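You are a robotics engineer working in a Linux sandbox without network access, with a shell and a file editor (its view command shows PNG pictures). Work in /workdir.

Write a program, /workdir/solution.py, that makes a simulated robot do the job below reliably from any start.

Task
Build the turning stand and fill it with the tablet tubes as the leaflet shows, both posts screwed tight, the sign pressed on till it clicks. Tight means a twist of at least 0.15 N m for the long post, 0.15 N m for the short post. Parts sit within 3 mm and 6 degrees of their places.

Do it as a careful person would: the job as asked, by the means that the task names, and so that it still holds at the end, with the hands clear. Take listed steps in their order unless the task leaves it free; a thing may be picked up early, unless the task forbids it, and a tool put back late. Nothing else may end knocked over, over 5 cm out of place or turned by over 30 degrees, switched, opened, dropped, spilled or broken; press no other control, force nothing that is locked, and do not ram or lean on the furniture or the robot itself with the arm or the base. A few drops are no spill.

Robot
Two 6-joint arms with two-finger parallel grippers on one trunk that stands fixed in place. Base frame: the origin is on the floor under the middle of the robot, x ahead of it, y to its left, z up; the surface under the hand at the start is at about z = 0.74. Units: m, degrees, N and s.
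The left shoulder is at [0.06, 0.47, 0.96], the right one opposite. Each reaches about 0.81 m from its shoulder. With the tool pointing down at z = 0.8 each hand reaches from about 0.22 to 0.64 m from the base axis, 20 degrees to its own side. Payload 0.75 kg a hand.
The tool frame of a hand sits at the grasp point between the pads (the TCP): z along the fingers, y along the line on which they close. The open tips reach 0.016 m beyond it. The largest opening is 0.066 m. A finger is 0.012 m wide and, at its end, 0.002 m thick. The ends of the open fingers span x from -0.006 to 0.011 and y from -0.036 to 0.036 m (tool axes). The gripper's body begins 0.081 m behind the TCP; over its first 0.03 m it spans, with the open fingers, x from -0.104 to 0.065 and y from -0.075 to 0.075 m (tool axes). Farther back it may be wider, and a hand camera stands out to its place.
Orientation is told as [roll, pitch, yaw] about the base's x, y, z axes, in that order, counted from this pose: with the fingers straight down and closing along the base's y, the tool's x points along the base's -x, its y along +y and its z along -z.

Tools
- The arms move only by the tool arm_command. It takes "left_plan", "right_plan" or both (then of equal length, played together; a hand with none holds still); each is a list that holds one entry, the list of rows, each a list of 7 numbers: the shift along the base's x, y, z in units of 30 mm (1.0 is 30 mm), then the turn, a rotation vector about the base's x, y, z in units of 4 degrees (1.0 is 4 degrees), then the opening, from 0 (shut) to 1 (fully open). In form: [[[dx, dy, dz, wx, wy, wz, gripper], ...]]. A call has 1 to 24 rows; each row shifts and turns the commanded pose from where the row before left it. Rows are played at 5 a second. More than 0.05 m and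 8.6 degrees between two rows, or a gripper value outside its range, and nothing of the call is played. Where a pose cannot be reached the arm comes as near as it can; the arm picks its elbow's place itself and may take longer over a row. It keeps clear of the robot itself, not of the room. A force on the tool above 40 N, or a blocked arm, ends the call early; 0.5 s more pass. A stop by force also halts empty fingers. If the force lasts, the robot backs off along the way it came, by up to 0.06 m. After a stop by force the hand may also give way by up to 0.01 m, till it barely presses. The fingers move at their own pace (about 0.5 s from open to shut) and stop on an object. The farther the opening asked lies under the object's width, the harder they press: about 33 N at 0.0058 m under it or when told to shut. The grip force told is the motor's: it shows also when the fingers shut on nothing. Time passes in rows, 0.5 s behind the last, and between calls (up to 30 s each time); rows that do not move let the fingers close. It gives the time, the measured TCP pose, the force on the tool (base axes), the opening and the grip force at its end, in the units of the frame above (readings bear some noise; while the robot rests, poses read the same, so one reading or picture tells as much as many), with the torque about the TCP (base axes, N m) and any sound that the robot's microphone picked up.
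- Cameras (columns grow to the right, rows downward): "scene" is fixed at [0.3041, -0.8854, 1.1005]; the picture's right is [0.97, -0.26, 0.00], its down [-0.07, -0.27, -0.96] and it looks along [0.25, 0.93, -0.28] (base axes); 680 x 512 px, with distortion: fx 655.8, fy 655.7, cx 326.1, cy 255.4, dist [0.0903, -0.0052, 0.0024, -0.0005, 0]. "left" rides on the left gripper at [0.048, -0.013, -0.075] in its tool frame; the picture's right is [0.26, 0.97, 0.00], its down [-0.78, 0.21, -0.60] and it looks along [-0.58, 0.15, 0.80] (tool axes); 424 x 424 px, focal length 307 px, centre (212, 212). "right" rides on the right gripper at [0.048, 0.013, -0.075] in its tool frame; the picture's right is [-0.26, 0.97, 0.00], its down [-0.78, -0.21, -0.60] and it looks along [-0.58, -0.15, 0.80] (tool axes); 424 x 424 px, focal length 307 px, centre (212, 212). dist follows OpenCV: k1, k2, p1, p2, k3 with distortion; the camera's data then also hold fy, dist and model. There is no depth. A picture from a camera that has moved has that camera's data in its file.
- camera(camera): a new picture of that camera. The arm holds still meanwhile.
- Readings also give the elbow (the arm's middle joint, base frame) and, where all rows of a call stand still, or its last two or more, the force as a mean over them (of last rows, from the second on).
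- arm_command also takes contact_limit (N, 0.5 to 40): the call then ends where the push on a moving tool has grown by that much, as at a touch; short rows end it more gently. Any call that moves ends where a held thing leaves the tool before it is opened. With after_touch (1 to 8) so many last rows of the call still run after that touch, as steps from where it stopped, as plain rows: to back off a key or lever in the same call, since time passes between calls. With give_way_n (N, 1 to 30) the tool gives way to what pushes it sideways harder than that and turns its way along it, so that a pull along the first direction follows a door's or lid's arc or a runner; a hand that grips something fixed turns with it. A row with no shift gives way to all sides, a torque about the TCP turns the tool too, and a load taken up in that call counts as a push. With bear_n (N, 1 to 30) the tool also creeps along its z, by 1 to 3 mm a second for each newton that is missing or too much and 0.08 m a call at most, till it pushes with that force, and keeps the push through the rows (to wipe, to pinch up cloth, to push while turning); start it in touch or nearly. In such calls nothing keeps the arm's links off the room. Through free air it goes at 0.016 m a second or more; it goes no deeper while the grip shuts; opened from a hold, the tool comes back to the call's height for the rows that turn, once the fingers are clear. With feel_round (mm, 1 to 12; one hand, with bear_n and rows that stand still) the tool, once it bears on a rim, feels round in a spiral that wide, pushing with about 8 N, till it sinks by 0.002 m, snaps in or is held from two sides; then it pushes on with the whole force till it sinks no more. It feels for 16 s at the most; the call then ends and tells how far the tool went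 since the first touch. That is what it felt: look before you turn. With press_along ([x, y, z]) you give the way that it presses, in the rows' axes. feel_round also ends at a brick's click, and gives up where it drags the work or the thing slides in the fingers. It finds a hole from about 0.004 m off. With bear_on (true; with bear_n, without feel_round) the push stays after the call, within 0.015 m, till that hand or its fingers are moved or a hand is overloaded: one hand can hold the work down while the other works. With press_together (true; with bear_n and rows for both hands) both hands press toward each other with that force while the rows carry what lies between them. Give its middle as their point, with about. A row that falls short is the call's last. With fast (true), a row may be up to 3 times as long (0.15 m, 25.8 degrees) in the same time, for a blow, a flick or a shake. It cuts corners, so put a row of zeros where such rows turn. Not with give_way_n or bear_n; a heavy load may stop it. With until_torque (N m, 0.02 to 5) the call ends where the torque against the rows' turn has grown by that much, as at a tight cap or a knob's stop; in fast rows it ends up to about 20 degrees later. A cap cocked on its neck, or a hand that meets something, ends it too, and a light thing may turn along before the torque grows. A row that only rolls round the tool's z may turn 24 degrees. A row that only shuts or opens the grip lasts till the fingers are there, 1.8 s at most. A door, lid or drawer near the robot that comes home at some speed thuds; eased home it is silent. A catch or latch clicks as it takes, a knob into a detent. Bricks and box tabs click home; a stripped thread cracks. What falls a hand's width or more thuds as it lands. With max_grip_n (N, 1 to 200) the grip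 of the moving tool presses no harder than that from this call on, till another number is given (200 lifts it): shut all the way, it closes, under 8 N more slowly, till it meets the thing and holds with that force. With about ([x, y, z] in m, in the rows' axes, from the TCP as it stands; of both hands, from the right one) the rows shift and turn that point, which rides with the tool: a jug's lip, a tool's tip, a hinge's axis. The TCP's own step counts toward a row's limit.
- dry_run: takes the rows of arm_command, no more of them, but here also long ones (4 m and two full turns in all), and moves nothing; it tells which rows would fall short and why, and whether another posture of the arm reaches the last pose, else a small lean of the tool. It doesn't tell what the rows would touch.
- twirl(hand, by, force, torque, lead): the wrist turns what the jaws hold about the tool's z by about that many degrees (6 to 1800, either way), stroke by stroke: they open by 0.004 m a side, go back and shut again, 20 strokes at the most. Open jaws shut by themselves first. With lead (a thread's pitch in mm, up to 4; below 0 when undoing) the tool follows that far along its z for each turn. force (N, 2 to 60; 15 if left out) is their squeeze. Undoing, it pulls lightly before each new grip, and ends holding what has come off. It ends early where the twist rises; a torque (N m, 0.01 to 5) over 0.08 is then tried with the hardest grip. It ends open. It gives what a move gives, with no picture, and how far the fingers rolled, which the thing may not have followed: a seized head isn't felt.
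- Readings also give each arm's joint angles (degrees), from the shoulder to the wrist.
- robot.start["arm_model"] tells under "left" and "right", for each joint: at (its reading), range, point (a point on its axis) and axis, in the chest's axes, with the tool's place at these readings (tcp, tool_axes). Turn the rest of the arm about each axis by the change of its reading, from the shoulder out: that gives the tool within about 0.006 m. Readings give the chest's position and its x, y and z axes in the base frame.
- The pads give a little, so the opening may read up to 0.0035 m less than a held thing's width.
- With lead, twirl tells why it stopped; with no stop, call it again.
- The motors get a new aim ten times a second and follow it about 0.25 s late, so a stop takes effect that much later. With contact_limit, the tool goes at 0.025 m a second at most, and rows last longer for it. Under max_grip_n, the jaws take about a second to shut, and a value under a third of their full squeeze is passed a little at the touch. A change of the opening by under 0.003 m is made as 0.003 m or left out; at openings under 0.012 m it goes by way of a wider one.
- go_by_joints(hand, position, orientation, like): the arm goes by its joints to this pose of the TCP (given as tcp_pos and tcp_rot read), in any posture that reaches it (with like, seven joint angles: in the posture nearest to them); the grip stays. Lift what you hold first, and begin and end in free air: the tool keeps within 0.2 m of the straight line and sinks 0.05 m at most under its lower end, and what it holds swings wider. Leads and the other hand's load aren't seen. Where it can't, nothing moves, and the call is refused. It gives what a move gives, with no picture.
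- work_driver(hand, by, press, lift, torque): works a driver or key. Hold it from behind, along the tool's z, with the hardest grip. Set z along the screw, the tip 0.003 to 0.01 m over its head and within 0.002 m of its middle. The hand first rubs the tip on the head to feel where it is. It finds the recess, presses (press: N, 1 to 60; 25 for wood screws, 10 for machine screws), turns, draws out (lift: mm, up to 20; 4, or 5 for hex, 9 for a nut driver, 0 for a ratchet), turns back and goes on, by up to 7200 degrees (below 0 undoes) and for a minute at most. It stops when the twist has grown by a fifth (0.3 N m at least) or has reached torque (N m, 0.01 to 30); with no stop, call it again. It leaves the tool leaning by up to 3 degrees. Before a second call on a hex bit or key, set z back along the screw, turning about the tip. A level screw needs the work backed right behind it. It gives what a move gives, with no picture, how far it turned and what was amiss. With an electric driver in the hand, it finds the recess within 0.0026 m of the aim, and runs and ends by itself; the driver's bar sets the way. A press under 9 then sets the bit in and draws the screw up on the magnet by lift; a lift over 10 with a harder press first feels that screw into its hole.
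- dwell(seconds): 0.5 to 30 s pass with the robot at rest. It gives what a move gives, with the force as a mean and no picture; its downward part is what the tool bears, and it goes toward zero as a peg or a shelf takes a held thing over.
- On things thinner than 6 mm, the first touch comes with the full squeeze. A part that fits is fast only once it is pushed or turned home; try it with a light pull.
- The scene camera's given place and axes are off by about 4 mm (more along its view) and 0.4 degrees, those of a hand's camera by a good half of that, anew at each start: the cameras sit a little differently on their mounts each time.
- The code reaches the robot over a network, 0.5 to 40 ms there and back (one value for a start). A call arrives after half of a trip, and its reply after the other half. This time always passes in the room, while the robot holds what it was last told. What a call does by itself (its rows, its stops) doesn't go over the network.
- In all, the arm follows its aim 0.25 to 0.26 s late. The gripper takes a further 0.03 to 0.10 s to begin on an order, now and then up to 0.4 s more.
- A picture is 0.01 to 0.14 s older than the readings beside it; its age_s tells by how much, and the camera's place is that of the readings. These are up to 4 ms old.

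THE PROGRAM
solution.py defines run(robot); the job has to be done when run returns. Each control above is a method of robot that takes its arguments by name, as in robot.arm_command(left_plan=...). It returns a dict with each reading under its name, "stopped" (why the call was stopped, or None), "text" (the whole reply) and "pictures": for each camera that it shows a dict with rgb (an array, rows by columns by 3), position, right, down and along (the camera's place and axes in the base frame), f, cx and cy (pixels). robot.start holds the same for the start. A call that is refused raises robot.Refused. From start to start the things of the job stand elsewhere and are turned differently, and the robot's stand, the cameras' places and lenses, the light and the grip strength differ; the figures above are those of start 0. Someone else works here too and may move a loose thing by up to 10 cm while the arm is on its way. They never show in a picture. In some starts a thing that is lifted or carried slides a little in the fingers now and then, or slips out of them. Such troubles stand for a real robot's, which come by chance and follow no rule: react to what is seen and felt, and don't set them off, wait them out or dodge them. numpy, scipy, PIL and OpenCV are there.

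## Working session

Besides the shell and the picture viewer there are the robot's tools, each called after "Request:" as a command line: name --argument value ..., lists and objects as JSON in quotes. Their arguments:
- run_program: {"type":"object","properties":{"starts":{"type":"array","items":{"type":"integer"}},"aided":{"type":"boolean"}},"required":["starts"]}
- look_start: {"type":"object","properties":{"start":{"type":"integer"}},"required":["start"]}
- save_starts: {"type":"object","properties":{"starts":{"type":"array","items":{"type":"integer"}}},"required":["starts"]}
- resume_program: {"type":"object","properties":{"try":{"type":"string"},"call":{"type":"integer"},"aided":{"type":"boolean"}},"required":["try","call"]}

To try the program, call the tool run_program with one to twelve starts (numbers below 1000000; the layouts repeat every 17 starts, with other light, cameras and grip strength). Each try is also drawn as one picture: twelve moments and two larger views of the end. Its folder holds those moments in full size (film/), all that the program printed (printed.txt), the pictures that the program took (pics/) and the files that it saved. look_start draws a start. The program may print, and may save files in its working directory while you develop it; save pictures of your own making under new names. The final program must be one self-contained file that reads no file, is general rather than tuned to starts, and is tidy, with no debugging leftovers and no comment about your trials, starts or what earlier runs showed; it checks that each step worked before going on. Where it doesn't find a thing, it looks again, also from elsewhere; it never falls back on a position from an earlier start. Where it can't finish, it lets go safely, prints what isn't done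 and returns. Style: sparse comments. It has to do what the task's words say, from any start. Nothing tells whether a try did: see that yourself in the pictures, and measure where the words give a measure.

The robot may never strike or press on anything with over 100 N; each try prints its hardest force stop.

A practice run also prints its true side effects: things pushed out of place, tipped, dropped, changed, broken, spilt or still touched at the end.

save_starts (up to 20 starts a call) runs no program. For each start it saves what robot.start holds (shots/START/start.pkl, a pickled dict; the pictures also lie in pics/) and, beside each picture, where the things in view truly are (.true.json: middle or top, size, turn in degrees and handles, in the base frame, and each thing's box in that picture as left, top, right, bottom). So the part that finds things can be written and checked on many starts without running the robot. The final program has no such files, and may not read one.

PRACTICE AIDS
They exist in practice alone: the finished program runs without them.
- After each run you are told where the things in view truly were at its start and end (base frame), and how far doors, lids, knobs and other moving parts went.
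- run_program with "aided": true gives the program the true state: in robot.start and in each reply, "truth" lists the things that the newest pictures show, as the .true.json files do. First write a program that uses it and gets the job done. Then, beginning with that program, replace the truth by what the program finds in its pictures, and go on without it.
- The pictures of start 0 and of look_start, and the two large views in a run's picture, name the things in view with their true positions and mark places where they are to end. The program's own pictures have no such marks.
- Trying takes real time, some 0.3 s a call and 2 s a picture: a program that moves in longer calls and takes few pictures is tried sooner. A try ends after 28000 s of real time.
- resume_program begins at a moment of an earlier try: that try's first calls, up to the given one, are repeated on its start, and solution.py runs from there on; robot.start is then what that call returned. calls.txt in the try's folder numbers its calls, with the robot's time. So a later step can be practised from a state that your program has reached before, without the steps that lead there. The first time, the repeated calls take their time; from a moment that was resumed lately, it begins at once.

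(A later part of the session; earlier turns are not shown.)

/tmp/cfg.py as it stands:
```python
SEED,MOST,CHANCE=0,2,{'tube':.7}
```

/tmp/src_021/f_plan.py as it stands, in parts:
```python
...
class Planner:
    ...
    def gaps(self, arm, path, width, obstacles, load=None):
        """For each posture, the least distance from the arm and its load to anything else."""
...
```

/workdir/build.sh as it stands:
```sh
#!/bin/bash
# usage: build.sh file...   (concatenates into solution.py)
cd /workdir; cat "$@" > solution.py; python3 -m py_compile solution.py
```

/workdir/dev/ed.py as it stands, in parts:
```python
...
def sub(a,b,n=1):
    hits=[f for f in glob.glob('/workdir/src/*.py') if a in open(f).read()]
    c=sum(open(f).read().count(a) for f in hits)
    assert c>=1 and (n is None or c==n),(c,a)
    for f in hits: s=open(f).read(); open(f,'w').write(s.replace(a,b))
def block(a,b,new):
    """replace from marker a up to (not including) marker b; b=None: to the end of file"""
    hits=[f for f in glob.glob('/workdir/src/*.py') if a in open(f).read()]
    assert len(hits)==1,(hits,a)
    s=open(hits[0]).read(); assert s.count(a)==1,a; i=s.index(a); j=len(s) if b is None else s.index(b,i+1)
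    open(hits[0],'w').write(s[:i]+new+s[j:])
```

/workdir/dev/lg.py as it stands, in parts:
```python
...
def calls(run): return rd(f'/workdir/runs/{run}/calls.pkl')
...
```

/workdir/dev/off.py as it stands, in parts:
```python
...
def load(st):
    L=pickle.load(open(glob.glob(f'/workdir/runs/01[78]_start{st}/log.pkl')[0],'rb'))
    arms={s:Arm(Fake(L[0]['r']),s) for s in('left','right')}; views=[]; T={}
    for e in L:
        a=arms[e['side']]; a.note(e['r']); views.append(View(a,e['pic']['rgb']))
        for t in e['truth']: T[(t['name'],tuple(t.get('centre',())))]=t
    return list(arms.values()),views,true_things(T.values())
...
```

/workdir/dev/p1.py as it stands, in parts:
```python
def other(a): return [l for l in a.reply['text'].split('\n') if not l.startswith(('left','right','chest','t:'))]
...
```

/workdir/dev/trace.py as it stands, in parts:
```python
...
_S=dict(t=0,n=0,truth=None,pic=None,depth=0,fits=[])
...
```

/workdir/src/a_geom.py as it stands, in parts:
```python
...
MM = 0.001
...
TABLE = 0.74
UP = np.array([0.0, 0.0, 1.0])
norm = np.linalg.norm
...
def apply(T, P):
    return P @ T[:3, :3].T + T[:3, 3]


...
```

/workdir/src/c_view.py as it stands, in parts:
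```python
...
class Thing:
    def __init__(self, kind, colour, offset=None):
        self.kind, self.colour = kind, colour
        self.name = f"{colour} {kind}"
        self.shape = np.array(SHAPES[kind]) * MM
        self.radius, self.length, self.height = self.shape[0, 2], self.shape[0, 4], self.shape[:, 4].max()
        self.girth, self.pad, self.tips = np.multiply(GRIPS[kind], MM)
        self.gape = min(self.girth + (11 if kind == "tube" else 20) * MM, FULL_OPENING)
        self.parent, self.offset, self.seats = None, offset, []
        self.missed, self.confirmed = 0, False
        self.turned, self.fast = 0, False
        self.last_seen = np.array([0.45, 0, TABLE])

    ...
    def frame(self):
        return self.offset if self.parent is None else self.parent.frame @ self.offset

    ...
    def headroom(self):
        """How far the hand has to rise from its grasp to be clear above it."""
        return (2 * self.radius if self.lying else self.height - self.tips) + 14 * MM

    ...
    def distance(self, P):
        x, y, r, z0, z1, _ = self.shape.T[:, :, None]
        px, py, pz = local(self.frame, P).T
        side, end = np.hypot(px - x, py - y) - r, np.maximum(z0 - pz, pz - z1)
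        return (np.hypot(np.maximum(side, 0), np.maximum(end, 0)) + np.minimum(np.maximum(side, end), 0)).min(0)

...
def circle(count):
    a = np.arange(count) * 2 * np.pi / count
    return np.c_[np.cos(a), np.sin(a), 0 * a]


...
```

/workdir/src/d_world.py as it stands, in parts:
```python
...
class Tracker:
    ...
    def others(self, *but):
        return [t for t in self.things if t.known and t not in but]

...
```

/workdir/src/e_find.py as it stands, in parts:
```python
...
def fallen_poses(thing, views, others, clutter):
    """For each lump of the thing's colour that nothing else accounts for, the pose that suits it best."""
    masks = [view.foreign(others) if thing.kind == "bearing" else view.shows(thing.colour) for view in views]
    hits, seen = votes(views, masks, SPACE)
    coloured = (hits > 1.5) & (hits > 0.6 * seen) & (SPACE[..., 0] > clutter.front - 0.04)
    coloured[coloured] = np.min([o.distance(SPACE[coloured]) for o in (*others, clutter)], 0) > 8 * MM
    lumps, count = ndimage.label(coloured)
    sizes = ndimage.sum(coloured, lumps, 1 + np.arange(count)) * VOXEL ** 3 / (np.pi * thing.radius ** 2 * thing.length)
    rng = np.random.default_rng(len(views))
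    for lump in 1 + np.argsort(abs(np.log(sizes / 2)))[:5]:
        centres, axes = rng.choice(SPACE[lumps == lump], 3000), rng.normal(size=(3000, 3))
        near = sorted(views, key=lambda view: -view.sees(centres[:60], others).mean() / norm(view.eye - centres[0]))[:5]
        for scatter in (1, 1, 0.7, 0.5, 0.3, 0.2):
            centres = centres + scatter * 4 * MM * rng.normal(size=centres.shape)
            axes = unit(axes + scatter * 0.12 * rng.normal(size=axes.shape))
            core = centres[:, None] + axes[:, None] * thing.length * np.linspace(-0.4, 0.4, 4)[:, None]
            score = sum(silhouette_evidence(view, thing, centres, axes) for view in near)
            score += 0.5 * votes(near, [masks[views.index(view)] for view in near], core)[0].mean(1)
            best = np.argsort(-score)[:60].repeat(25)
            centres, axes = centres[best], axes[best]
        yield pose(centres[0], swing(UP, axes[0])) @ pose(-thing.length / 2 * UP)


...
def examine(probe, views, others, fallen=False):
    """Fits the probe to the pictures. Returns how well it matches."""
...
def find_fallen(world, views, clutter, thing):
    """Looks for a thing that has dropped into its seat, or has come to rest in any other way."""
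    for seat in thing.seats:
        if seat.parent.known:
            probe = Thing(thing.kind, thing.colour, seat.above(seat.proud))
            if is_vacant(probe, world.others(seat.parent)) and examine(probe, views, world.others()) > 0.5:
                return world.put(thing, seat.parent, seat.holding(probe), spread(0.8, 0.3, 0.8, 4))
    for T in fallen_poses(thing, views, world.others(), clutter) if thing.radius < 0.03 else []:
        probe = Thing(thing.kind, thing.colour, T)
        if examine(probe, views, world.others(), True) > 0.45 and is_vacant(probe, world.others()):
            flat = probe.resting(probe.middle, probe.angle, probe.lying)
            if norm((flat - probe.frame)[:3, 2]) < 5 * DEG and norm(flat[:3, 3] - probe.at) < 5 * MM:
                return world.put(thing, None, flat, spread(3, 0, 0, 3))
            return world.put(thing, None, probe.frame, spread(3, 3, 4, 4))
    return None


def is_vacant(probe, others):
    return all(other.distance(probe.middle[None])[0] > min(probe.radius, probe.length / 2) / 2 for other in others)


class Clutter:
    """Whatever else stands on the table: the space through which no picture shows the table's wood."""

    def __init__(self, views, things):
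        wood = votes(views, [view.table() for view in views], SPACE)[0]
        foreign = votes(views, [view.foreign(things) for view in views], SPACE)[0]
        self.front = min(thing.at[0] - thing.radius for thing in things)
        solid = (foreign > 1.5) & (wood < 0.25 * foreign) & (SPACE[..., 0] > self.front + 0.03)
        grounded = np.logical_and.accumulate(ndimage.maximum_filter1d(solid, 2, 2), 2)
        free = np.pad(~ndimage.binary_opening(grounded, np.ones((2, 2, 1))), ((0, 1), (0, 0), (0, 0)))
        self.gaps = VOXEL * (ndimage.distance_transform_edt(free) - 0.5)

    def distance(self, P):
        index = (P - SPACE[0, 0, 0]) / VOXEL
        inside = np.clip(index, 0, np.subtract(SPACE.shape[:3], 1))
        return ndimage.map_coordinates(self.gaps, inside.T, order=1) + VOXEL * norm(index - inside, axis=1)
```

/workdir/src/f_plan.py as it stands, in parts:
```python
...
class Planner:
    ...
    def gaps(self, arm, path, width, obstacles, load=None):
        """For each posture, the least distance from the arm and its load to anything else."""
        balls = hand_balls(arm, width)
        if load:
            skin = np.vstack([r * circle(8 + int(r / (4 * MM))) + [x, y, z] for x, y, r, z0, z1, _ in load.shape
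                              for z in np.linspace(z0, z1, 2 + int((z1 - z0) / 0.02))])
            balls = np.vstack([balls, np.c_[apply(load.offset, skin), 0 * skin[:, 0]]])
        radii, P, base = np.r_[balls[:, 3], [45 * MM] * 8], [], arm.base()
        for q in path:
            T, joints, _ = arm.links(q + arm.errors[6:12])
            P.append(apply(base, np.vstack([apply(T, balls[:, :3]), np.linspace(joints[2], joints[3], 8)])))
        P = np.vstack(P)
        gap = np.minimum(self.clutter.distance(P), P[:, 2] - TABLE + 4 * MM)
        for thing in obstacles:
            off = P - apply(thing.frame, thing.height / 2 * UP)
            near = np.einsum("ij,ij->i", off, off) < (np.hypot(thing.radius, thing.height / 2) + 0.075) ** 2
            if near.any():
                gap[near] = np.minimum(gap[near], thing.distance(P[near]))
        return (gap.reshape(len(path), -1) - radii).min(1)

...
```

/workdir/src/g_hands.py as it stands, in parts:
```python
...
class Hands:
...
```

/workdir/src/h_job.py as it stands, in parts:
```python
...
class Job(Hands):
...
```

```bash
cd /workdir/dev; for f in trace.py drop.py ed.py sl.sh fo.py u8.py off.py lk.py lg.py tw.py sim.py; do echo "=== $f"; cat $f; done
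```

```text
=== trace.py


import pickle,sys,time,traceback
np.set_printoptions(precision=1,suppress=True,linewidth=200,floatmode='fixed',sign=' ')
_S=dict(t=0,n=0,truth=None,pic=None,depth=0,fits=[])
def say(*a): print('%4.0f #%d'%(_S['t'],_S['n']),' '*_S['depth'],*a,file=open('log.txt','a'))
class _Spy:
    def __init__(s,r): s.r=r; s.start=r.start; s.Refused=r.Refused; _dump('start',{},r.start)
    def __getattr__(s,k):
        def f(**kw):
            r=getattr(s.r,k)(**kw); _S['n']+=1; _S['t']=r.get('t',_S['t'])
            if k=='camera': _S['truth']=r.get('truth')
            if r.get('stopped') or r.get('heard'): say('   >>',str(r.get('stopped'))[:110],'heard',r.get('heard'))
            _dump(k,kw,r); return r
        return f
def _dump(k,kw,r):
    with open('calls.pkl','ab') as f: pickle.dump((k,kw,{a:b for a,b in r.items() if a!='pictures'}),f)
def _nm(a):
    if isinstance(a,Thing): return a.name+(str(_S['job'].world.things.index(a)) if a.kind=='tube' else '')
    if isinstance(a,Arm): return a.side
    if isinstance(a,Stance): return '%s tilt %.0f cost %.1f'%(a.arm.side,np.arctan2(-a.hold[2,0],-a.hold[2,2])/DEG,a.cost)
    if isinstance(a,Seat): return '->%s %s'%(a.parent and a.parent.name,a.frame[:3,3]/MM)
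    return ''
def _wrap(c,k):
    g=getattr(c,k)
    def f(s,*a,**kw):
        _S['job']=s; say(k,*map(_nm,a)); _S['depth']+=1
        try: return g(s,*a,**kw)
        except Setback as e:
            if not getattr(e,'said',0): e.said=1; say('SETBACK',e)
            raise
        finally: _S['depth']-=1
    setattr(c,k,f)
for _k in 'survey carry take put insert let_go shift place_foot mount fill spin screw press get_clear search look_from'.split():
    if hasattr(Job,_k): _wrap(Job,_k)
_fit=View.fit
def _f(s,t,*a):
    r=_fit(s,t,*a)
    if r: _S['fits'].append((t,r.match,r.count))
    return r
View.fit=_f
def _true(t):
    c=[x for x in _S['truth'] or [] if t.kind in x['name'] and (t.colour in x['name'] or t.kind not in('tube','turntable'))]
    m=apply(t.frame,t.height/2*UP)
    if not c: return None
    x=min(c,key=lambda x:norm(m-x['centre'])); return (m-x['centre'])/MM,x['tilt']
_look=Hands.look
def _l(s,arm,*needed):
    _S['fits']=[]; before={t:t.frame for t in s.world.others()}
    try: return _look(s,arm,*needed)
    finally:
        F={t:(m,c) for t,m,c in _S['fits']}; load=s.load_of(arm); out=[]
        for t in dict.fromkeys([*needed,*([load] if load else []),*[t for t in F if F[t][0]<=.27+1.3/F[t][1]**.5 and F[t][1]>=30]]):
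            if not t.known: continue
            e=_true(t); out.append('%s %s d%.1f %s'%(_nm(t),'%.2f/%d'%F[t] if t in F else '-',norm(t.at-before[t][:3,3])/MM,'err%s tilt %s/%.1f'%(*e,np.arccos(min(t.frame[2,2],1))/DEG) if e else ''))
        say('look',arm.side[0],len(F),'|'.join(out))
        with open('looks.pkl','ab') as f: pickle.dump((_S['n'],arm.side,arm.q,arm.width,arm.errors.copy(),[(t.kind,t.colour,t.frame) for t in s.world.others()]),f)
Hands.look=_l
_line=Arm.line
def _ln(s,T,*a,**k):
    r=_line(s,T,*a,**k)
    if k.get('learn')==False: say('line err',(s.frame-T)[:3,3]/MM,'F',s.force,'w %.1f'%(s.width/MM))
    return r
Arm.line=_ln
_roll=Arm.roll
def _rl(s,*a,**k):
    r=_roll(s,*a,**k); say('roll %.0f tw %.2f'%(s.q[5]/DEG,s.twist),s.force,'w %.1f'%(s.width/MM)); return r
Arm.roll=_rl
_al=Hands.align
def _align(s,arm,target,tol,needed,load=None):
    point=load.offset[:3,3] if load else np.zeros(3); E=[]; f=arm.follow
    def g(*a,**k):
        point=load.offset[:3,3] if load else np.zeros(3)
        if not E: E.append((apply(arm.frame,point)-apply(target(),point))/MM)
        r=f(*a,**k); E.append((apply(arm.frame,point)-apply(target(),point))/MM); return r
    arm.follow=g
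    try: return _al(s,arm,target,tol,needed,load)
    finally:
        del arm.follow; say('align',len(E),*E[:1],*E[-1:])
Hands.align=_align
_wput=Tracker.put
def _wp(s,t,*a):
    k=t.known; _wput(s,t,*a)
    if not k and _S['job'].planner: say('found',_nm(t),t.middle/MM,'pitch %.0f'%(np.arccos(np.clip(t.frame[2,2],-1,1))/DEG),'angle %.0f'%(t.angle/DEG),t.parent and t.parent.name,_true(t))
Tracker.put=_wp
_run=run
def run(robot):
    t0=time.process_time(); spy=_Spy(robot)
    try: _run(spy)
    except Exception: say(traceback.format_exc()); raise
    finally: say('END cpu %.0f'%(time.process_time()-t0))
=== drop.py


# dev only: lets things fall on the way
_D=dict(rng=None,left=None,last=None,n=0)
_take=Job.take
def _tk(s,thing,arm,hold):
    _take(s,thing,arm,hold)
    if _D['rng'] is None: _D['rng']=np.random.default_rng(SEED+int(abs(s.robot.start['left_tcp_pos'][0])*1e4))
    r=_D['rng']; _D['left']=None
    if thing.kind!='foot' and not thing.lying and getattr(thing,'drops',0)<MOST and r.random()<CHANCE.get(thing.kind,0):
        _D['left']=int(r.integers(3,55)); _D['last']=thing
Job.take=_tk
_play=Arm.play
def _pl(s,aims,**o):
    J=_S.get('job')
    if _D['left'] is None or J.load_of(s) is not _D['last'] or s.opening>0 or o: return _play(s,aims,**o)
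    if _D['left']>=len(aims): _D['left']-=len(aims); return _play(s,aims,**o)
    i=_D['left']; _D['left']=None; t=_D['last']; t.drops=getattr(t,'drops',0)+1
    if i>18: _play(s,aims[:i-18]); aims=aims[i-18:]; i=18
    aims=(aims+aims[-1:]*6)[:i+6]; cmd=s.robot
    class R:
        def arm_command(_,**kw):
            rows=kw[s.side+'_plan'][0]
            for w in rows[-6:-3]: w[6]=min((s.width+.006)/.066,1)
            r=cmd.arm_command(**kw); return cmd.arm_command(**{s.side+'_plan':[[[0]*7]*2]})
    s.robot=R()
    try: _play(s,aims)
    finally: s.robot=cmd
    say('DROP',_nm(t),(s.true(aims[i+1])@t.offset)[:3,3]/MM-[0,0,740],'v %.2f'%(5*norm((s.told(aims[i+1])-s.told(aims[i]))[:2,3]))); s.lose_aim(); return False
Arm.play=_pl
_search=Job.search
def _sr(s):
    try: _search(s)
    except Setback:
        say('LOST',[(t['name'],t['centre'],t['tilt']) for t in _S['truth'] if t['tilt']>5]); raise SystemExit
Job.search=_sr
=== ed.py
import glob
def sub(a,b,n=1):
    hits=[f for f in glob.glob('/workdir/src/*.py') if a in open(f).read()]
    c=sum(open(f).read().count(a) for f in hits)
    assert c>=1 and (n is None or c==n),(c,a)
    for f in hits: s=open(f).read(); open(f,'w').write(s.replace(a,b))
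def block(a,b,new):
    """replace from marker a up to (not including) marker b; b=None: to the end of file"""
    hits=[f for f in glob.glob('/workdir/src/*.py') if a in open(f).read()]
    assert len(hits)==1,(hits,a)
    s=open(hits[0]).read(); assert s.count(a)==1,a; i=s.index(a); j=len(s) if b is None else s.index(b,i+1)
    open(hits[0],'w').write(s[:i]+new+s[j:])
=== sl.sh
#!/bin/bash
# sl.sh RUN from to : slice of the log
awk -F'#' -v a=$2 -v b=$3 '{split($2,x," "); if (x[1]>=a && x[1]<=b) print}' /workdir/runs/$1/log.txt | sed -e 's/  */ /g; s/orange/o/g; s/blue/b/g; s/white //g; s/black //g; s/brass //g; s/turntable/deck/g' | cut -c1-${4:-230}
=== fo.py
# fo.py RUN kind colour from to : offline search for a lost thing
from lk import *
class NoClutter:
    front=.3
    def distance(s,P): return np.minimum(.72-P[:,0],.55-abs(P[:,1]))
def setup(run,kind,colour,ns):
    V=[look(run,n)[0] for n in ns]; th=look(run,ns[-1])[1]; t=Thing(kind,colour)
    for v in V: v.arm.cast=colour_cast([u for u in V if u.arm.side==v.arm.side])
    W=Tracker([Arm(Fake(START),s) for s in('left','right')],th+[t]); C=NoClutter()
    p=f'/workdir/runs/{run}/clutter.pkl'
    if os.path.exists(p): C=Clutter.__new__(Clutter); C.gaps,C.front=pickle.load(open(p,'rb'))
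    return W,V,t,C
if __name__=='__main__':
    run,kind,colour=sys.argv[1:4]; L=rundata(run)[0]; ns=[n for n in L if int(sys.argv[4])<=n<=int(sys.argv[5])]; print(ns)
    W,V,t,C=setup(run,kind,colour,ns); t0=time.time(); R=[]
    for T in fallen_poses(t,V,W.others(),C):
        p=Thing(kind,colour,T); a=(p.middle/MM,p.frame[:3,2]); m=examine(p,V,W.others(),True); print(*a,'->',p.middle/MM,p.frame[:3,2],round(m,2),is_vacant(p,W.others()),'%.1f'%(time.time()-t0)); R.append((m,p))
    print({(x['name'],tuple(x['centre']),x['tilt']) for n in ns for x in rundata(run)[2][n][2]['truth'] if x['tilt']>5 and kind in x['name']})
    mont([draw(v,[max(R,key=lambda r:r[0])[1]] if R else []) for v in V[:6]],'/workdir/v/a.png',3,.55)
=== u8.py
# survey replay: accuracy of find, colours of faces; saves /tmp/wN.pkl
from off import *
def survey(st):
    arms,views,T=load(st); th=[Thing(k,c) for k,c,n in KINDS for _ in range(n)]
    W=Tracker(arms,th)
    for a in arms: a.cast=colour_cast(v for v in views if v.arm is a)
    W.calibrate(views); find_standing(W,views)
    for v in views: W.observe(v)
    for v in views: v.place()
    return W,views,T
if __name__=='__main__':
  for st in map(int,sys.argv[1:]):
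    W,views,T=survey(st); S=collections.defaultdict(list)
    for t in W.others():
        face=apply(t.frame,np.vstack([r*t.radius*circle(12) for r in (.6,.8)])+t.length*UP)
        for v in views:
            s=v.sees(face,W.others(t)); S[t.name].append(sample(v.chroma-v.arm.cast,v.project(face))[s])
    pickle.dump({k:np.vstack(x) for k,x in S.items()},open(f'/tmp/col{st}.pkl','wb'))
    print(st,[t.name for t in W.missing()],flush=True)
=== off.py
import pickle,sys,glob,time,os
sys.path.insert(0,'/workdir/dev')
from mont import mont
for _f in sorted(glob.glob('/workdir/src/*.py')): exec(compile(open(_f).read(),_f,'exec'))
np.set_printoptions(precision=2,suppress=True,linewidth=200,floatmode='fixed',sign=' ')
def show(x): return 'base %s rot %s off %s comp %s mnt %s %s'%(x[:3]*1e3,x[3:6]/DEG,x[6:12]/DEG,x[12:16]/DEG,x[16:19]*1e3,x[19:22]/DEG)
class Fake:
    Refused=KeyboardInterrupt
    def __init__(s,r): s.start=r
COL={'foot':'black','bearing':'brass','long post':'white','short post':'white','sign':'red'}
def true_things(T):
    out=[]
    for t in T:
        k=[k for k in SHAPES if k in t['name']]
        if k: out.append((k[0],COL.get(k[0],t['name'].split()[0]),np.array([*t['centre'][:2],t['foot_top_z'][0]]),t['yaw']))
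    return out
def load(st):
    L=pickle.load(open(glob.glob(f'/workdir/runs/01[78]_start{st}/log.pkl')[0],'rb'))
    arms={s:Arm(Fake(L[0]['r']),s) for s in('left','right')}; views=[]; T={}
    for e in L:
        a=arms[e['side']]; a.note(e['r']); views.append(View(a,e['pic']['rgb']))
        for t in e['truth']: T[(t['name'],tuple(t.get('centre',())))]=t
    return list(arms.values()),views,true_things(T.values())
def draw(v,things,scale=2):
    im=cv2.resize(v.rgb,None,fx=scale,fy=scale,interpolation=cv2.INTER_CUBIC)
    K=[t for t in things if t.known]
    for t in K:
        for u in v.outline(t,t.frame,[o for o in K if o is not t],3)[1]:
            cv2.circle(im,tuple(np.rint((u+.5)*scale-.5).astype(int)),0 if scale<3 else 1,(0,255,0),-1)
    return im
KINDS=[('foot','black',1),('turntable','orange',1),('turntable','blue',1),('tube','orange',5),('tube','blue',5),('sign','red',1),('long post','white',1),('short post','white',1),('bearing','brass',1)]
def top_view(w,C,k=3):
    H=(C.gaps[:-1]<0).sum(2)*8
    im=cv2.resize(cv2.applyColorMap(np.clip(H*1.3,0,255).astype(np.uint8),cv2.COLORMAP_JET)*(H>0)[...,None].astype(np.uint8),None,fx=k,fy=k,interpolation=0)
    im=np.ascontiguousarray(np.pad(im,((6*k,2),(0,2),(0,0)),constant_values=60))
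    for t in w.others():
        u=((t.at-C.CORNER)/C.STEP+[6.5,.5,0])*k; cv2.circle(im,(int(u[1]),int(u[0])),int(t.radius/C.STEP*k),dict(black=(128,)*3,orange=(0,128,255),blue=(255,128,0),red=(0,0,255),white=(255,)*3,brass=(0,255,255))[t.colour],1)
    return im[::-1,::-1]
=== lk.py
# lk.py RUN n n n : pictures of looks with the believed outlines
from off import *
from lg import rd,calls
START=pickle.load(open('/workdir/runs/017_start17/log.pkl','rb'))[0]['r']
@functools.cache
def rundata(run):
    C=calls(run); ns=[i for i,c in enumerate(C) if c[0]=='camera']
    P=sorted((p for p in glob.glob(f'/workdir/runs/{run}/pics/*.png') if '/000_' not in p),key=lambda p:int(os.path.basename(p).split('_')[0]))
    return {l[0]:l for l in rd(f'/workdir/runs/{run}/looks.pkl')},dict(zip(ns,P)),C
def look(run,n):
    L,P,C=rundata(run)
    _,side,q,w,err,T=L[n][:6]
    a=Arm(Fake(START),side); a.q,a.width,a.errors=q,w,err
    v=View(a,cv2.imread(P[n])[...,::-1].copy())
    th=[]
    for k,c,F in T: t=Thing(k,c); t.offset=F; th.append(t)
    return v,th
if __name__=='__main__':
    ns=list(map(int,sys.argv[2:])); sc=float(os.environ.get('SC',.55 if len(ns)>2 else .9))
    mont([draw(*look(sys.argv[1],n)) for n in ns],'/workdir/v/a.png',min(3,len(ns)),sc)
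=== lg.py
import pickle,sys,glob,numpy as np
def rd(p):
    out=[]
    with open(p,'rb') as f:
        while True:
            try: out.append(pickle.load(f))
            except EOFError: return out
def calls(run): return rd(f'/workdir/runs/{run}/calls.pkl')
if __name__=='__main__':
    run,name,a,b=sys.argv[1:5]
    for i,(k,kw,r) in enumerate(calls(run)):
        if int(a)<=i<=int(b) and k=='camera':
            print(i,' | '.join('%s %s %s y%s t%s'%(t['name'][:9],t['centre'],t['foot_top_z'],t['yaw'],t['tilt']) for t in r['truth'] if any(n in t['name'] for n in name.split('|'))))
=== tw.py
import sys,re
for run in sys.argv[1:]:
    seq=None
    for l in list(open(f'/workdir/runs/{run}/log.txt'))+['0 #0 fill']:
        if ' screw ' in l: seq=[]
        m=re.search(r'roll (-?\d+) tw (-?[\d.]+)',l)
        if m and seq is not None: seq.append((int(m[1]),round(float(m[2])*100)))
        if ' fill' in l and seq:
            print(run[-2:],'back',*[-t for a,t in seq if t<0],'| fwd',*[t for a,t in seq[:-10] if t>0][:9],'|',*['%d:%d'%s for s in seq[-10:]]); seq=None
=== sim.py
# kinematic dry run of the planner on recorded layouts
import off
from off import *
START=pickle.load(open('/workdir/runs/017_start17/log.pkl','rb'))[0]['r']
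EV=[]
def follow(s,path,**k): s.q=path[-1]; return True
Arm.follow=follow; Arm.renew_aim=lambda s:None; Arm.tighten=lambda s,f:True
def roll(s,to,*a,**k): s.q=s.aim=np.r_[s.q[:5],to]; return True
Arm.roll=roll
def pd(s,d): s.heard+='snap'
Arm.press_down=pd
def grip(s,o): s.opening=o; s.width=o or J.cur.girth
Arm.grip=grip
Hands.look=lambda s,*a:None
Hands.confirm=lambda s,*a:None
_rr=Hands.reach_round
def rr(s,t,a,h):
    s.cur=t; a.width=t.gape; who=sys._getframe(1).f_code.co_name
    EV.append('%s%s%d'%({'spin':'~','screw':'@','press':'!'}.get(who,t.kind[:2] if t.kind!='tube' else t.colour[0]),a.side[0].upper(),round(np.arcsin(-h[2,0])/DEG))); _rr(s,t,a,h)
Hands.reach_round=rr
_put=Hands.put
def put(s,a,seat):
    if seat.parent is None: EV[-1]='['+EV[-1]+']'
    _put(s,a,seat)
Hands.put=put
def survey(s):
    E,O,cov,gaps=pickle.load(open(f'/tmp/w{st}.pkl','rb'))
    th=[Thing(k,c) for k,c,n in KINDS for _ in range(n)]
    for a,e in zip(s.arms,E): a.errors=e; a.q=PARK
    for t,o in zip(s.world.things,O): s.world.put(t,None,o,spread(1))
    C=Clutter.__new__(Clutter); C.gaps=gaps; C.front=min(t.at[0]-t.radius for t in s.world.things); s.planner=Planner(s.world,C); s.f0=s.foot.at.copy()
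    if seed:
        rng=np.random.default_rng(seed)
        for t in s.world.things:
            for _ in range(30):
                p=t.at+toward(rng.uniform(0,7))*rng.uniform(0,.1)
                if p[0]-t.radius>C.front and C.distance(p[None]+.012*UP)[0]>t.radius+.03 and min(norm((p-a.shoulder)[:2]) for a in s.arms)<.75 and all(norm(p-o.at)>t.radius+o.radius+.015 for o in s.world.others(t)): t.offset=pose(p); break
Hands.survey=survey
if __name__=='__main__':
  for arg in sys.argv[1:]:
    st,seed=(list(map(int,arg.split('.')))+[0])[:2]
    EV.clear(); t0=time.time(); J=Job(Fake(START)); J.work()
    print(arg,'%.0fs'%(time.time()-t0),'slide %.2f'%norm(J.foot.at-J.f0),np.array([norm((J.foot.at-a.shoulder)[:2]) for a in J.arms]),' '.join(EV))
```

```bash
cd /workdir/dev; python3 fo.py 021_start25 bearing brass 78 93; python3 fo.py 021_start25 bearing brass 78 84;  python3 fo.py 021_start23 tube blue 750 755; (time python3 u8.py 17 18 19 20 21 22 23 24 25 26 27 28 29 30 31 32 33) 2>&1 | tr '\n' ' '
```

```text
[81, 83, 85, 87, 89, 91, 93]
[503.10 -38.34 960.51] [ 0.51  0.06  0.86] -> [497.11 -40.00 952.09] [ 0.60  0.01  0.80] 0.35 True 0.5
[503.07 -38.27 960.45] [-0.48 -0.01 -0.88] -> [497.84 -38.98 949.75] [ 0.62  0.01  0.79] 0.27 True 0.6
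[ 453.33 -558.89  766.31] [ 0.05 -0.98 -0.21] -> [ 448.77 -561.17  767.48] [-0.06  0.97  0.23] 0.18 True 0.7
[ 436.29 -294.97  897.52] [ 0.67  0.42  0.61] -> [ 436.29 -294.97  897.52] [-0.67 -0.42 -0.61] 0 True 0.9
[ 442.10  106.85  758.12] [ 0.22  0.98  0.03] -> [ 442.46  107.10  758.30] [-0.19 -0.98  0.00] 0.44 True 1.0
{('brass bearing', (0.443, 0.108, 0.758), 90)}
[81, 83]
[ 443.29  107.04  757.73] [-0.21 -0.98 -0.08] -> [ 442.38  107.36  759.20] [-0.17 -0.98 -0.03] 0.33 True 0.2
[ 297.41  129.10  929.50] [-0.95 -0.00 -0.30] -> [ 297.41  133.74  929.53] [-0.95  0.12 -0.29] 0.12 True 0.2
[ 314.61  103.39  994.77] [ 0.76  0.14  0.63] -> [ 314.61  103.39  994.77] [-0.76 -0.14 -0.63] 0 True 0.3
[ 428.17  106.34  786.96] [ 0.82 -0.11  0.56] -> [ 426.98  101.96  786.63] [-0.77  0.07 -0.63] 0.17 True 0.4
{('brass bearing', (0.443, 0.108, 0.758), 90)}
[751, 753, 755]
[ 332.56 -216.44  755.82] [ 0.68  0.73 -0.03] -> [ 332.50 -215.61  755.19] [-0.66 -0.75 -0.01] 0.51 True 0.3
[ 343.10 -249.84  857.70] [-0.21 -0.56  0.80] -> [ 338.04 -246.47  865.34] [-0.28 -0.44  0.85] 0.08 True 0.4
[704.40 -32.17 789.56] [ 0.33  0.37 -0.87] -> [703.50 -29.98 781.10] [-0.44 -0.35  0.83] 0.23 True 0.6
[ 375.52 -305.59  826.26] [-0.46  0.35  0.81] -> [ 387.34 -320.27  832.95] [-0.30  0.12  0.95] 0.1 True 0.7
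[ 331.90 -265.87  841.64] [-0.13  0.26 -0.96] -> [ 327.34 -265.67  860.39] [-0.02 -0.15  0.99] 0.11 True 0.8
{('blue tablet tube', (0.329, -0.209, 0.755), 90)}
17 [] 18 [] 19 [] 20 [] 21 [] 22 [] 23 [] 24 [] 25 [] 26 [] 27 [] 28 [] 29 [] 30 [] 31 [] 32 [] 33 []  real	2m5.176s user	2m42.770s sys	0m2.490s 
```

```bash
cd /workdir/runs; for r in 019* 02*; do echo "$r: $(grep -h 'SETBACK\|found' $r/log.txt | sed -e 's/  */ /g' | cut -c1-110 | head -4 | tr '\n' ';')"; done
```

```text
019_start17:  128 #61 SETBACK the foot is still too far;
019_start18:  249 #144 SETBACK the black foot is not where it was;
019_start20:  166 #89 SETBACK the black foot is not where it was;
019_start28:  861 #548 SETBACK the white short post is not where it was;
020_start17: 1086 #699 SETBACK the red sign is not where it was;
020_start18: 
020_start19:  115 #53 SETBACK the orange turntable slipped out; 628 #387 SETBACK the right hand does not settle;1275 #839 SETBACK the right hand does not settle;
020_start20: 
020_start21: 
020_start25:  844 #554 SETBACK the right arm was stopped: out of reach;
020_start28:  942 #616 SETBACK the blue tube does not go in;
020_start33:  204 #99 SETBACK the left arm was stopped: stopped in row 8 (left hand): the force on the tool passed its limi; 208 #102 SETBACK there is no place to set the brass bearing down; 228 #114 SETBACK there is no place to set the brass bearing down; 596 #343 SETBACK the orange tube does not go in;
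021_start20: 
021_start21:  294 #177 SETBACK the left hand does not settle;
021_start22:  171 #87 SETBACK the brass bearing is not where it was;
021_start23:  308 #136 SETBACK the orange turntable is not where it was;1188 #727 SETBACK the blue tube is not where it was;1221 #747 SETBACK the blue tube is not where it was put;1444 #895 SETBACK the blue tube is not where it was;
021_start24: 1036 #667 SETBACK the red sign is not where it was;
021_start25:  155 #75 SETBACK the brass bearing slipped out; 257 #124 SETBACK the brass bearing is nowhere to be seen; 362 #170 SETBACK the brass bearing is nowhere to be seen; 467 #217 SETBACK the brass bearing is nowhere to be seen;
022_start26:  642 #387 SETBACK the blue turntable is not where it was;
022_start27: 
022_start29:  220 #114 SETBACK the brass bearing is not where it was; 269 #145 SETBACK the brass bearing cannot be taken; 272 #147 SETBACK the brass bearing cannot be taken; 276 #149 SETBACK the brass bearing cannot be taken;
022_start30: 
022_start31: 
022_start32: 
```

```bash
cd /workdir/dev; cat > mv.py <<'E'
from lg import *
import os
S=np.array([[.06,.47],[.06,-.47]])
for run in sys.argv[1:]:
    run=os.path.basename(run); last={}; out=[]
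    for i,(k,kw,r) in enumerate(calls(run)):
        if k!='camera' or not r.get('truth'): continue
        for t in r['truth']:
            if 'centre' not in t or 'tube' in t['name']: continue
            c=np.array(t['centre']); n=t['name']
            if n in last and np.linalg.norm(c-last[n][1])>.02 and abs(c[2]-last[n][1][2])<.002 and t['foot_top_z'][0]<.742:
                out.append('#%d %s %s->%s r %.3f->%.3f'%(i,n,last[n][1][:2],c[:2],np.linalg.norm(S-last[n][1][:2],axis=1).min(),np.linalg.norm(S-c[:2],axis=1).min()))
            last[n]=i,c
    print(run,out)
E
python3 mv.py ../runs/02[012]*
```

```text
020_start17 ['#64 stand foot [0.512 0.004]->[0.37  0.088] r 0.649->0.492']
020_start18 ['#58 stand foot [ 0.409 -0.106]->[ 0.34  -0.059] r 0.504->0.497']
020_start19 ['#125 stand foot [ 0.489 -0.146]->[0.348 0.051] r 0.538->0.508']
020_start20 []
020_start21 []
020_start25 ['#63 stand foot [ 0.375 -0.08 ]->[ 0.345 -0.046] r 0.501->0.511']
020_start28 []
020_start33 ['#60 stand foot [ 0.51  -0.076]->[ 0.405 -0.128] r 0.598->0.486', '#102 stand foot [ 0.406 -0.128]->[ 0.395 -0.109] r 0.486->0.492', '#110 stand foot [ 0.39  -0.098]->[ 0.395 -0.07 ] r 0.497->0.522']
021_start20 ['#116 stand foot [ 0.559 -0.003]->[0.363 0.074] r 0.683->0.499']
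021_start21 ['#104 stand foot [ 0.559 -0.011]->[0.39  0.098] r 0.678->0.497']
021_start22 ['#82 stand foot [ 0.434 -0.065]->[ 0.345 -0.044] r 0.551->0.513', '#87 brass bearing [0.255 0.324]->[0.337 0.286] r 0.244->0.333']
021_start23 ['#136 orange turntable [0.379 0.175]->[0.332 0.151] r 0.434->0.419', '#181 stand foot [ 0.361 -0.004]->[0.339 0.065] r 0.555->0.492']
021_start24 ['#62 stand foot [0.425 0.051]->[0.374 0.076] r 0.556->0.504']
021_start25 ['#60 stand foot [ 0.375 -0.08 ]->[ 0.355 -0.052] r 0.501->0.512']
022_start26 ['#60 stand foot [0.397 0.141]->[0.356 0.099] r 0.471->0.475']
022_start27 ['#58 stand foot [0.376 0.036]->[0.353 0.066] r 0.537->0.499']
022_start29 ['#108 stand foot [ 0.528 -0.074]->[0.376 0.071] r 0.613->0.509', '#114 brass bearing [0.679 0.25 ]->[0.766 0.247] r 0.657->0.740']
022_start30 ['#57 stand foot [0.472 0.039]->[0.419 0.093] r 0.596->0.521']
022_start31 ['#81 stand foot [0.45  0.055]->[0.367 0.06 ] r 0.569->0.512']
022_start32 ['#79 stand foot [0.41  0.084]->[0.365 0.086] r 0.521->0.490']
```

```bash
cd /workdir/dev; cat > e.py <<'E'
from ed import *
sub('''        self.gape = min(''','''        self.skin = np.vstack([r * circle(8 + int(r / (4 * MM))) + [x, y, z] for x, y, r, z0, z1, _ in self.shape
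                               for z in np.linspace(z0, z1, 2 + int((z1 - z0) / 0.02))])
        self.gape = min(''')
block('''            skin = np.vstack([r * circle(8 + int(r / (4 * MM))) + [x, y, z] for x, y, r, z0, z1, _ in load.shape''','''        radii, P, base''','''            balls = np.vstack([balls, np.c_[apply(load.offset, load.skin), np.zeros(len(load.skin))]])
''')
sub('''        return (2 * self.radius if self.lying else self.height - self.tips) + 14 * MM''',
'''        up = self.frame[2, :3]
        return ((self.skin - self.tips * UP) @ up).max() + self.lying * self.radius + 14 * MM''')
sub('''    coloured[coloured] = np.min([o.distance(SPACE[coloured]) for o in (*others, clutter)], 0) > 8 * MM
''','''    room = np.min([o.distance(SPACE[coloured]) for o in (*others, clutter)], 0)
    coloured[coloured] = (room > 8 * MM) & (np.minimum(room, SPACE[coloured][:, 2] - TABLE) < 0.06)
''')
sub('''        if examine(probe, views, world.others(), True) > 0.45 and is_vacant(probe, world.others()):
''','''        match = examine(probe, views, world.others(), True)
        if match > 0.38 and is_vacant(probe, world.others()) and is_supported(probe, world.others()):
''')
sub('''class Clutter:''','''def is_supported(probe, others):
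    P = apply(probe.frame, probe.skin)
    return abs(min([P[:, 2].min() - TABLE] + [max(other.distance(P).min(), 0) for other in others])) < 7 * MM


class Clutter:''')
E
python3 e.py; python3 - <<'E'
s=open('/workdir/dev/trace.py').read()
s=s.replace("_run=run\n","""_sv=Hands.survey
def _survey(s):
    _S['job']=s; _sv(s); pickle.dump((s.planner.clutter.gaps.astype(np.float32),s.planner.clutter.front),open('clutter.pkl','wb'))
Job.survey=_survey
_run=run
""")
open('/workdir/dev/trace.py','w').write(s)
E
cd /workdir; echo "SEED,MOST,CHANCE=0,2,{'tube':.6,'bearing':.6,'long post':.6,'short post':.6,'sign':.6}" > /tmp/cfg.py; ./build.sh src/*.py dev/trace.py /tmp/cfg.py dev/drop.py; df -h /workdir | tail -1; du -sh runs
```

```text
/dev/vda        252G  4.2G   77G   6% /
2.2G	runs
```

Request:
run_program --starts '[25,18,24,27]' --aided true

```text
start 25: the program ran to its end; ended at 312 s after 140 calls; force stops 0; side effects: none; picture: runs/023_start25/film.png
truly, at the start (base frame, m): stand foot middle [0.375, -0.08, 0.778], turned 154.0 degrees; brass bearing middle [0.433, 0.347, 0.745], turned -4.0 degrees; orange turntable middle [0.364, 0.122, 0.759], turned -95.0 degrees; orange tablet tube middle [0.407, -0.269, 0.782], turned 40.0 degrees; orange tablet tube middle [0.507, -0.185, 0.782], turned 84.0 degrees; orange tablet tube middle [0.341, -0.343, 0.782], turned 13.0 degrees; orange tablet tube middle [0.504, -0.122, 0.782], turned 67.0 degrees; orange tablet tube middle [0.626, 0.014, 0.782], turned 178.0 degrees; blue turntable middle [0.573, 0.136, 0.759], turned -72.0 degrees; blue tablet tube middle [0.325, -0.452, 0.782], turned 111.0 degrees; blue tablet tube middle [0.412, -0.499, 0.782], turned 93.0 degrees; blue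 tablet tube middle [0.403, -0.335, 0.782], turned -70.0 degrees; blue tablet tube middle [0.576, -0.112, 0.782], turned -93.0 degrees; blue tablet tube middle [0.579, -0.252, 0.782], turned -25.0 degrees; long post middle [0.582, 0.268, 0.809], turned -115.0 degrees; short post middle [0.35, 0.347, 0.784], turned -60.0 degrees
truly, at the end (base frame, m): stand foot middle [0.358, -0.061, 0.778], turned 155.0 degrees; brass bearing middle [0.43, 0.113, 0.75], turned -90.0 degrees; orange turntable middle [0.364, 0.122, 0.759], turned -95.0 degrees; orange tablet tube middle [0.407, -0.269, 0.782], turned 40.0 degrees; orange tablet tube middle [0.507, -0.185, 0.782], turned 84.0 degrees; orange tablet tube middle [0.341, -0.343, 0.782], turned 13.0 degrees; orange tablet tube middle [0.504, -0.122, 0.782], turned 67.0 degrees; orange tablet tube middle [0.626, 0.014, 0.782], turned 178.0 degrees; blue turntable middle [0.573, 0.136, 0.759], turned -72.0 degrees; blue tablet tube middle [0.325, -0.452, 0.782], turned 111.0 degrees; blue tablet tube middle [0.412, -0.499, 0.782], turned 93.0 degrees; blue tablet tube middle [0.403, -0.335, 0.782], turned -70.0 degrees; blue tablet tube middle [0.576, -0.112, 0.782], turned -93.0 degrees; blue tablet tube middle [0.579, -0.252, 0.782], turned -25.0 degrees; long post middle [0.582, 0.268, 0.809], turned -115.0 degrees; short post middle [0.35, 0.347, 0.784], turned -60.0 degrees
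Setback: the black foot is not where it was
Setback: the brass bearing slipped out

start 18: the program ran to its end; ended at 920 s after 516 calls; force stops 0; side effects: none; picture: runs/023_start18/film.png
truly, at the start (base frame, m): stand foot middle [0.409, -0.106, 0.778], turned 97.0 degrees; brass bearing middle [0.635, 0.362, 0.745], turned 178.0 degrees; orange turntable middle [0.32, 0.161, 0.759], turned -87.0 degrees; orange tablet tube middle [0.35, -0.232, 0.782], turned 117.0 degrees; orange tablet tube middle [0.451, -0.482, 0.782], turned -180.0 degrees; orange tablet tube middle [0.264, -0.262, 0.782], turned 162.0 degrees; orange tablet tube middle [0.565, -0.217, 0.782], turned -171.0 degrees; orange tablet tube middle [0.286, -0.32, 0.782], turned -12.0 degrees; blue turntable middle [0.535, 0.108, 0.759], turned -25.0 degrees; blue tablet tube middle [0.347, -0.425, 0.782], turned 75.0 degrees; blue tablet tube middle [0.43, -0.345, 0.782], turned 122.0 degrees; blue tablet tube middle [0.426, -0.267, 0.782], turned 60.0 degrees; blue tablet tube middle [0.355, -0.376, 0.782], turned 1.0 degrees; blue tablet tube middle [0.548, -0.11, 0.782], turned -149.0 degrees; long post middle [0.464, 0.335, 0.809], turned -109.0 degrees; short post middle [0.273, 0.368, 0.784], turned -34.0 degrees
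truly, at the end (base frame, m): stand foot middle [0.339, -0.061, 0.778], turned 96.0 degrees; orange turntable middle [0.339, -0.061, 0.787], turned -108.0 degrees; orange tablet tube middle [0.35, -0.232, 0.782], turned 117.0 degrees; orange tablet tube middle [0.235, 0.039, 0.754], turned 105.0 degrees; orange tablet tube middle [0.264, -0.262, 0.782], turned 162.0 degrees; orange tablet tube middle [0.565, -0.217, 0.782], turned -171.0 degrees; orange tablet tube middle [0.286, -0.32, 0.782], turned -12.0 degrees; blue turntable middle [0.535, 0.108, 0.759], turned -25.0 degrees; blue tablet tube middle [0.347, -0.425, 0.782], turned 75.0 degrees; blue tablet tube middle [0.43, -0.345, 0.782], turned 122.0 degrees; blue tablet tube middle [0.426, -0.267, 0.782], turned 60.0 degrees; blue tablet tube middle [0.355, -0.376, 0.782], turned 1.0 degrees; blue tablet tube middle [0.548, -0.11, 0.782], turned -149.0 degrees; long post middle [0.339, -0.061, 0.876], turned -169.0 degrees; short post middle [0.273, 0.368, 0.784], turned -34.0 degrees; round offer sign middle [0.318, 0.3, 0.762], turned 98.0 degrees
Setback: the brass bearing slipped out
Setback: the white long post slipped out
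Setback: the orange tube slipped out
Setback: the left hand does not settle
Setback: the left hand does not settle
Setback: the right hand does not settle
Setback: the right hand does not settle
Setback: row 11 steps farther than a row can; nothing moved
Setback: the left hand does not settle
Not done: put orange tube 1 in; put orange tube 2 in; put orange tube 3 in; put orange tube 4 in; put orange tube 5 in; put the blue turntable on; put the white short post on; screw the short post tight; put blue tube 1 in; put blue tube 2 in; put blue tube 3 in; put blue tube 4 in; put blue tube 5 in; put the red sign on; press the sign till it clicks

start 24: the program ran to its end; ended at 808 s after 483 calls; force stops 0; side effects: none; picture: runs/023_start24/film.png
truly, at the start (base frame, m): stand foot middle [0.425, 0.051, 0.778], turned -9.0 degrees; brass bearing middle [0.305, 0.436, 0.745], turned 84.0 degrees; orange turntable middle [0.425, 0.225, 0.759], turned -86.0 degrees; orange tablet tube middle [0.555, 0.005, 0.782], turned 172.0 degrees; orange tablet tube middle [0.295, -0.386, 0.782], turned 6.0 degrees; orange tablet tube middle [0.487, -0.361, 0.782], turned 134.0 degrees; orange tablet tube middle [0.397, -0.276, 0.782], turned -150.0 degrees; orange tablet tube middle [0.555, -0.398, 0.782], turned -40.0 degrees; blue turntable middle [0.629, 0.149, 0.759], turned 151.0 degrees; blue tablet tube middle [0.301, -0.07, 0.782], turned -176.0 degrees; blue tablet tube middle [0.448, -0.093, 0.782], turned -82.0 degrees; blue tablet tube middle [0.37, -0.221, 0.782], turned 110.0 degrees; blue tablet tube middle [0.543, -0.073, 0.782], turned 91.0 degrees; blue tablet tube middle [0.366, -0.091, 0.782], turned 103.0 degrees; long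 post middle [0.627, 0.278, 0.809], turned -93.0 degrees; short post middle [0.559, 0.369, 0.784], turned -117.0 degrees
truly, at the end (base frame, m): stand foot middle [0.368, 0.079, 0.778], turned -13.0 degrees; orange turntable middle [0.368, 0.079, 0.787], turned -102.0 degrees; orange tablet tube middle [0.555, 0.005, 0.782], turned 172.0 degrees; orange tablet tube middle [0.308, -0.038, 0.755], turned 83.0 degrees; orange tablet tube middle [0.487, -0.361, 0.782], turned 134.0 degrees; orange tablet tube middle [0.397, -0.276, 0.782], turned -150.0 degrees; orange tablet tube middle [0.555, -0.398, 0.782], turned -40.0 degrees; blue turntable middle [0.629, 0.149, 0.759], turned 151.0 degrees; blue tablet tube middle [0.3, -0.075, 0.783], turned -177.0 degrees; blue tablet tube middle [0.448, -0.093, 0.782], turned -82.0 degrees; blue tablet tube middle [0.37, -0.221, 0.782], turned 110.0 degrees; blue tablet tube middle [0.543, -0.073, 0.782], turned 91.0 degrees; blue tablet tube middle [0.366, -0.091, 0.782], turned 103.0 degrees; long post middle [0.368, 0.079, 0.876], turned -125.0 degrees; short post middle [0.559, 0.369, 0.784], turned -117.0 degrees; round offer sign middle [0.46, 0.346, 0.762], turned 102.0 degrees
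Setback: the brass bearing slipped out
Setback: the left arm was stopped: out of reach
Setback: the orange tube slipped out
Setback: the orange tube slipped out
Setback: the right hand does not settle
Setback: the right hand does not settle
Setback: row 12 steps farther than a row can; nothing moved
Setback: row 10 steps farther than a row can; nothing moved
Setback: row 5 steps farther than a row can; nothing moved
Not done: put orange tube 1 in; put orange tube 2 in; put orange tube 3 in; put orange tube 4 in; put orange tube 5 in; put the blue turntable on; put the white short post on; screw the short post tight; put blue tube 1 in; put blue tube 2 in; put blue tube 3 in; put blue tube 4 in; put blue tube 5 in; put the red sign on; press the sign till it clicks

start 27: the program ran to its end; ended at 742 s after 463 calls; force stops 1, the hardest at 40 N; side effects: none; picture: runs/023_start27/film.png
truly, at the start (base frame, m): stand foot middle [0.376, 0.036, 0.778], turned -177.0 degrees; brass bearing middle [0.328, 0.396, 0.745], turned -8.0 degrees; orange turntable middle [0.403, 0.278, 0.759], turned -96.0 degrees; orange tablet tube middle [0.471, -0.382, 0.782], turned 112.0 degrees; orange tablet tube middle [0.621, -0.156, 0.782], turned 21.0 degrees; orange tablet tube middle [0.36, -0.268, 0.782], turned -22.0 degrees; orange tablet tube middle [0.452, -0.088, 0.782], turned -33.0 degrees; orange tablet tube middle [0.303, -0.364, 0.782], turned -72.0 degrees; blue turntable middle [0.609, 0.214, 0.759], turned -170.0 degrees; blue tablet tube middle [0.352, -0.157, 0.782], turned -65.0 degrees; blue tablet tube middle [0.556, 0.045, 0.782], turned -121.0 degrees; blue tablet tube middle [0.599, -0.036, 0.782], turned -8.0 degrees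; blue tablet tube middle [0.391, -0.082, 0.782], turned 177.0 degrees; blue tablet tube middle [0.519, -0.088, 0.782], turned -178.0 degrees; long post middle [0.555, 0.351, 0.809], turned -70.0 degrees; short post middle [0.733, 0.347, 0.784], turned -69.0 degrees
truly, at the end (base frame, m): stand foot middle [0.397, 0.11, 0.778], turned -172.0 degrees; orange turntable middle [0.397, 0.11, 0.787], turned -91.0 degrees; orange tablet tube middle [0.471, -0.382, 0.782], turned 112.0 degrees; orange tablet tube middle [0.621, -0.156, 0.782], turned 21.0 degrees; orange tablet tube middle [0.36, -0.268, 0.782], turned -22.0 degrees; orange tablet tube middle [0.476, -0.201, 0.783], turned 154.0 degrees; orange tablet tube middle [0.285, -0.041, 0.754], turned 154.0 degrees; blue turntable middle [0.609, 0.214, 0.759], turned -170.0 degrees; blue tablet tube middle [0.349, -0.16, 0.782], turned -66.0 degrees; blue tablet tube middle [0.556, 0.045, 0.782], turned -121.0 degrees; blue tablet tube middle [0.599, -0.036, 0.782], turned -8.0 degrees; blue tablet tube middle [0.394, -0.082, 0.782], turned 171.0 degrees; blue tablet tube middle [0.519, -0.088, 0.782], turned -178.0 degrees; long post middle [0.397, 0.11, 0.876], turned -98.0 degrees; short post middle [0.733, 0.347, 0.784], turned -69.0 degrees; round offer sign middle [0.509, 0.47, 0.762], turned -28.0 degrees
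Setback: the black foot is not where it was
Setback: the brass bearing slipped out
Setback: the orange tube slipped out
Setback: the orange tube slipped out
Setback: the right hand does not settle
Setback: the right arm was stopped: stopped in row 24 (right hand): the force on the tool passed its limit at 40 N (the readings are from after the stop); the commanded pose is now the measured one
Setback: the right hand does not settle
Setback: the right hand does not settle
Setback: row 23 steps farther than a row can; nothing moved
Not done: put orange tube 1 in; put orange tube 2 in; put orange tube 3 in; put orange tube 4 in; put orange tube 5 in; put the blue turntable on; put the white short post on; screw the short post tight; put blue tube 1 in; put blue tube 2 in; put blue tube 3 in; put blue tube 4 in; put blue tube 5 in; put the red sign on; press the sign till it clicks
```

```bash
cd /workdir/runs; for r in 023_start25 023_start18; do echo == $r; grep -h 'SETBACK\|found\|DROP\|LOST\|carry\|END' $r/log.txt | sed -e 's/  */ /g; s/orange/o/g; s/array//' | cut -c1-170; done
```

```text
== 023_start25
 112 #48 SETBACK the black foot is not where it was
 125 #57 found black foot [ 361.4 -157.6 747.2] pitch 0 angle 0 None (([-2.6, 0.4, 0.2]), 0)
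 154 #75 carry brass bearing left tilt 18 cost 1.2 ->black foot [355.1 -60.3 758.0]
 183 #91 DROP brass bearing [ 415.6 70.2 144.8] v 0.09
 183 #91 SETBACK the brass bearing slipped out
 312 #140 SETBACK the brass bearing is nowhere to be seen
 312 #140 LOST [('brass bearing', [0.43, 0.113, 0.75], 16)]
 312 #140 END cpu 57
== 023_start18
 129 #58 carry brass bearing left tilt 18 cost 1.1 ->black foot [339.6 -60.4 758.0]
 160 #72 DROP brass bearing [340.1 -68.7 95.0] v 0.00
 160 #72 SETBACK the brass bearing slipped out
 182 #84 found brass bearing [339.8 -59.9 763.0] pitch 0 angle -3 black foot (([-1.2, 0.1, 0.0]), 0)
 182 #84 carry o turntable left tilt 10 cost 0.2 ->black foot [339.8 -59.9 768.0]
 226 #109 carry white long post left tilt 18 cost 0.3 ->black foot [340.0 -60.1 806.0]
 248 #120 DROP white long post [ 423.5 62.3 155.5] v 0.17
 248 #120 SETBACK the white long post slipped out
 269 #131 found white long post [ 447.5 127.5 785.0] pitch 0 angle 0 None (([-1.5, 0.5, -0.0]), 0)
 269 #131 carry white long post left tilt 26 cost 0.4 ->black foot [339.9 -59.9 806.0]
 446 #247 carry o tube3 right tilt 26 cost 0.5 ->o turntable [295.6 -46.6 772.6]
 475 #262 DROP o tube3 [284.9 -50.1 97.5] v 0.01
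 475 #262 SETBACK the o tube slipped out
 491 #272 found o tube3 [ 233.2 38.1 754.2] pitch 90 angle -160 None (([-1.8, -0.9, 0.2]), 90)
 491 #272 carry o tube3 left tilt 65 cost 0.8 ->None [ 354.6 120.0 740.0]
 525 #307 SETBACK the left hand does not settle
 529 #309 carry o tube3 left tilt 55 cost 1.5 ->None [ 354.6 120.0 740.0]
 623 #355 SETBACK the left hand does not settle
 623 #356 carry o tube3 right tilt 65 cost 0.9 ->None [ 354.6 120.0 740.0]
 665 #395 SETBACK the right hand does not settle
 669 #397 carry o tube3 right tilt 55 cost 2.0 ->None [ 334.6 120.0 740.0]
 762 #441 SETBACK the right hand does not settle
 774 #445 carry o tube3 left tilt 65 cost 0.8 ->None [ 354.6 120.0 740.0]
 788 #451 carry o tube3 left tilt 45 cost 2.4 ->None [ 354.6 120.0 740.0]
 916 #509 SETBACK the left hand does not settle
 920 #515 END cpu 39
```

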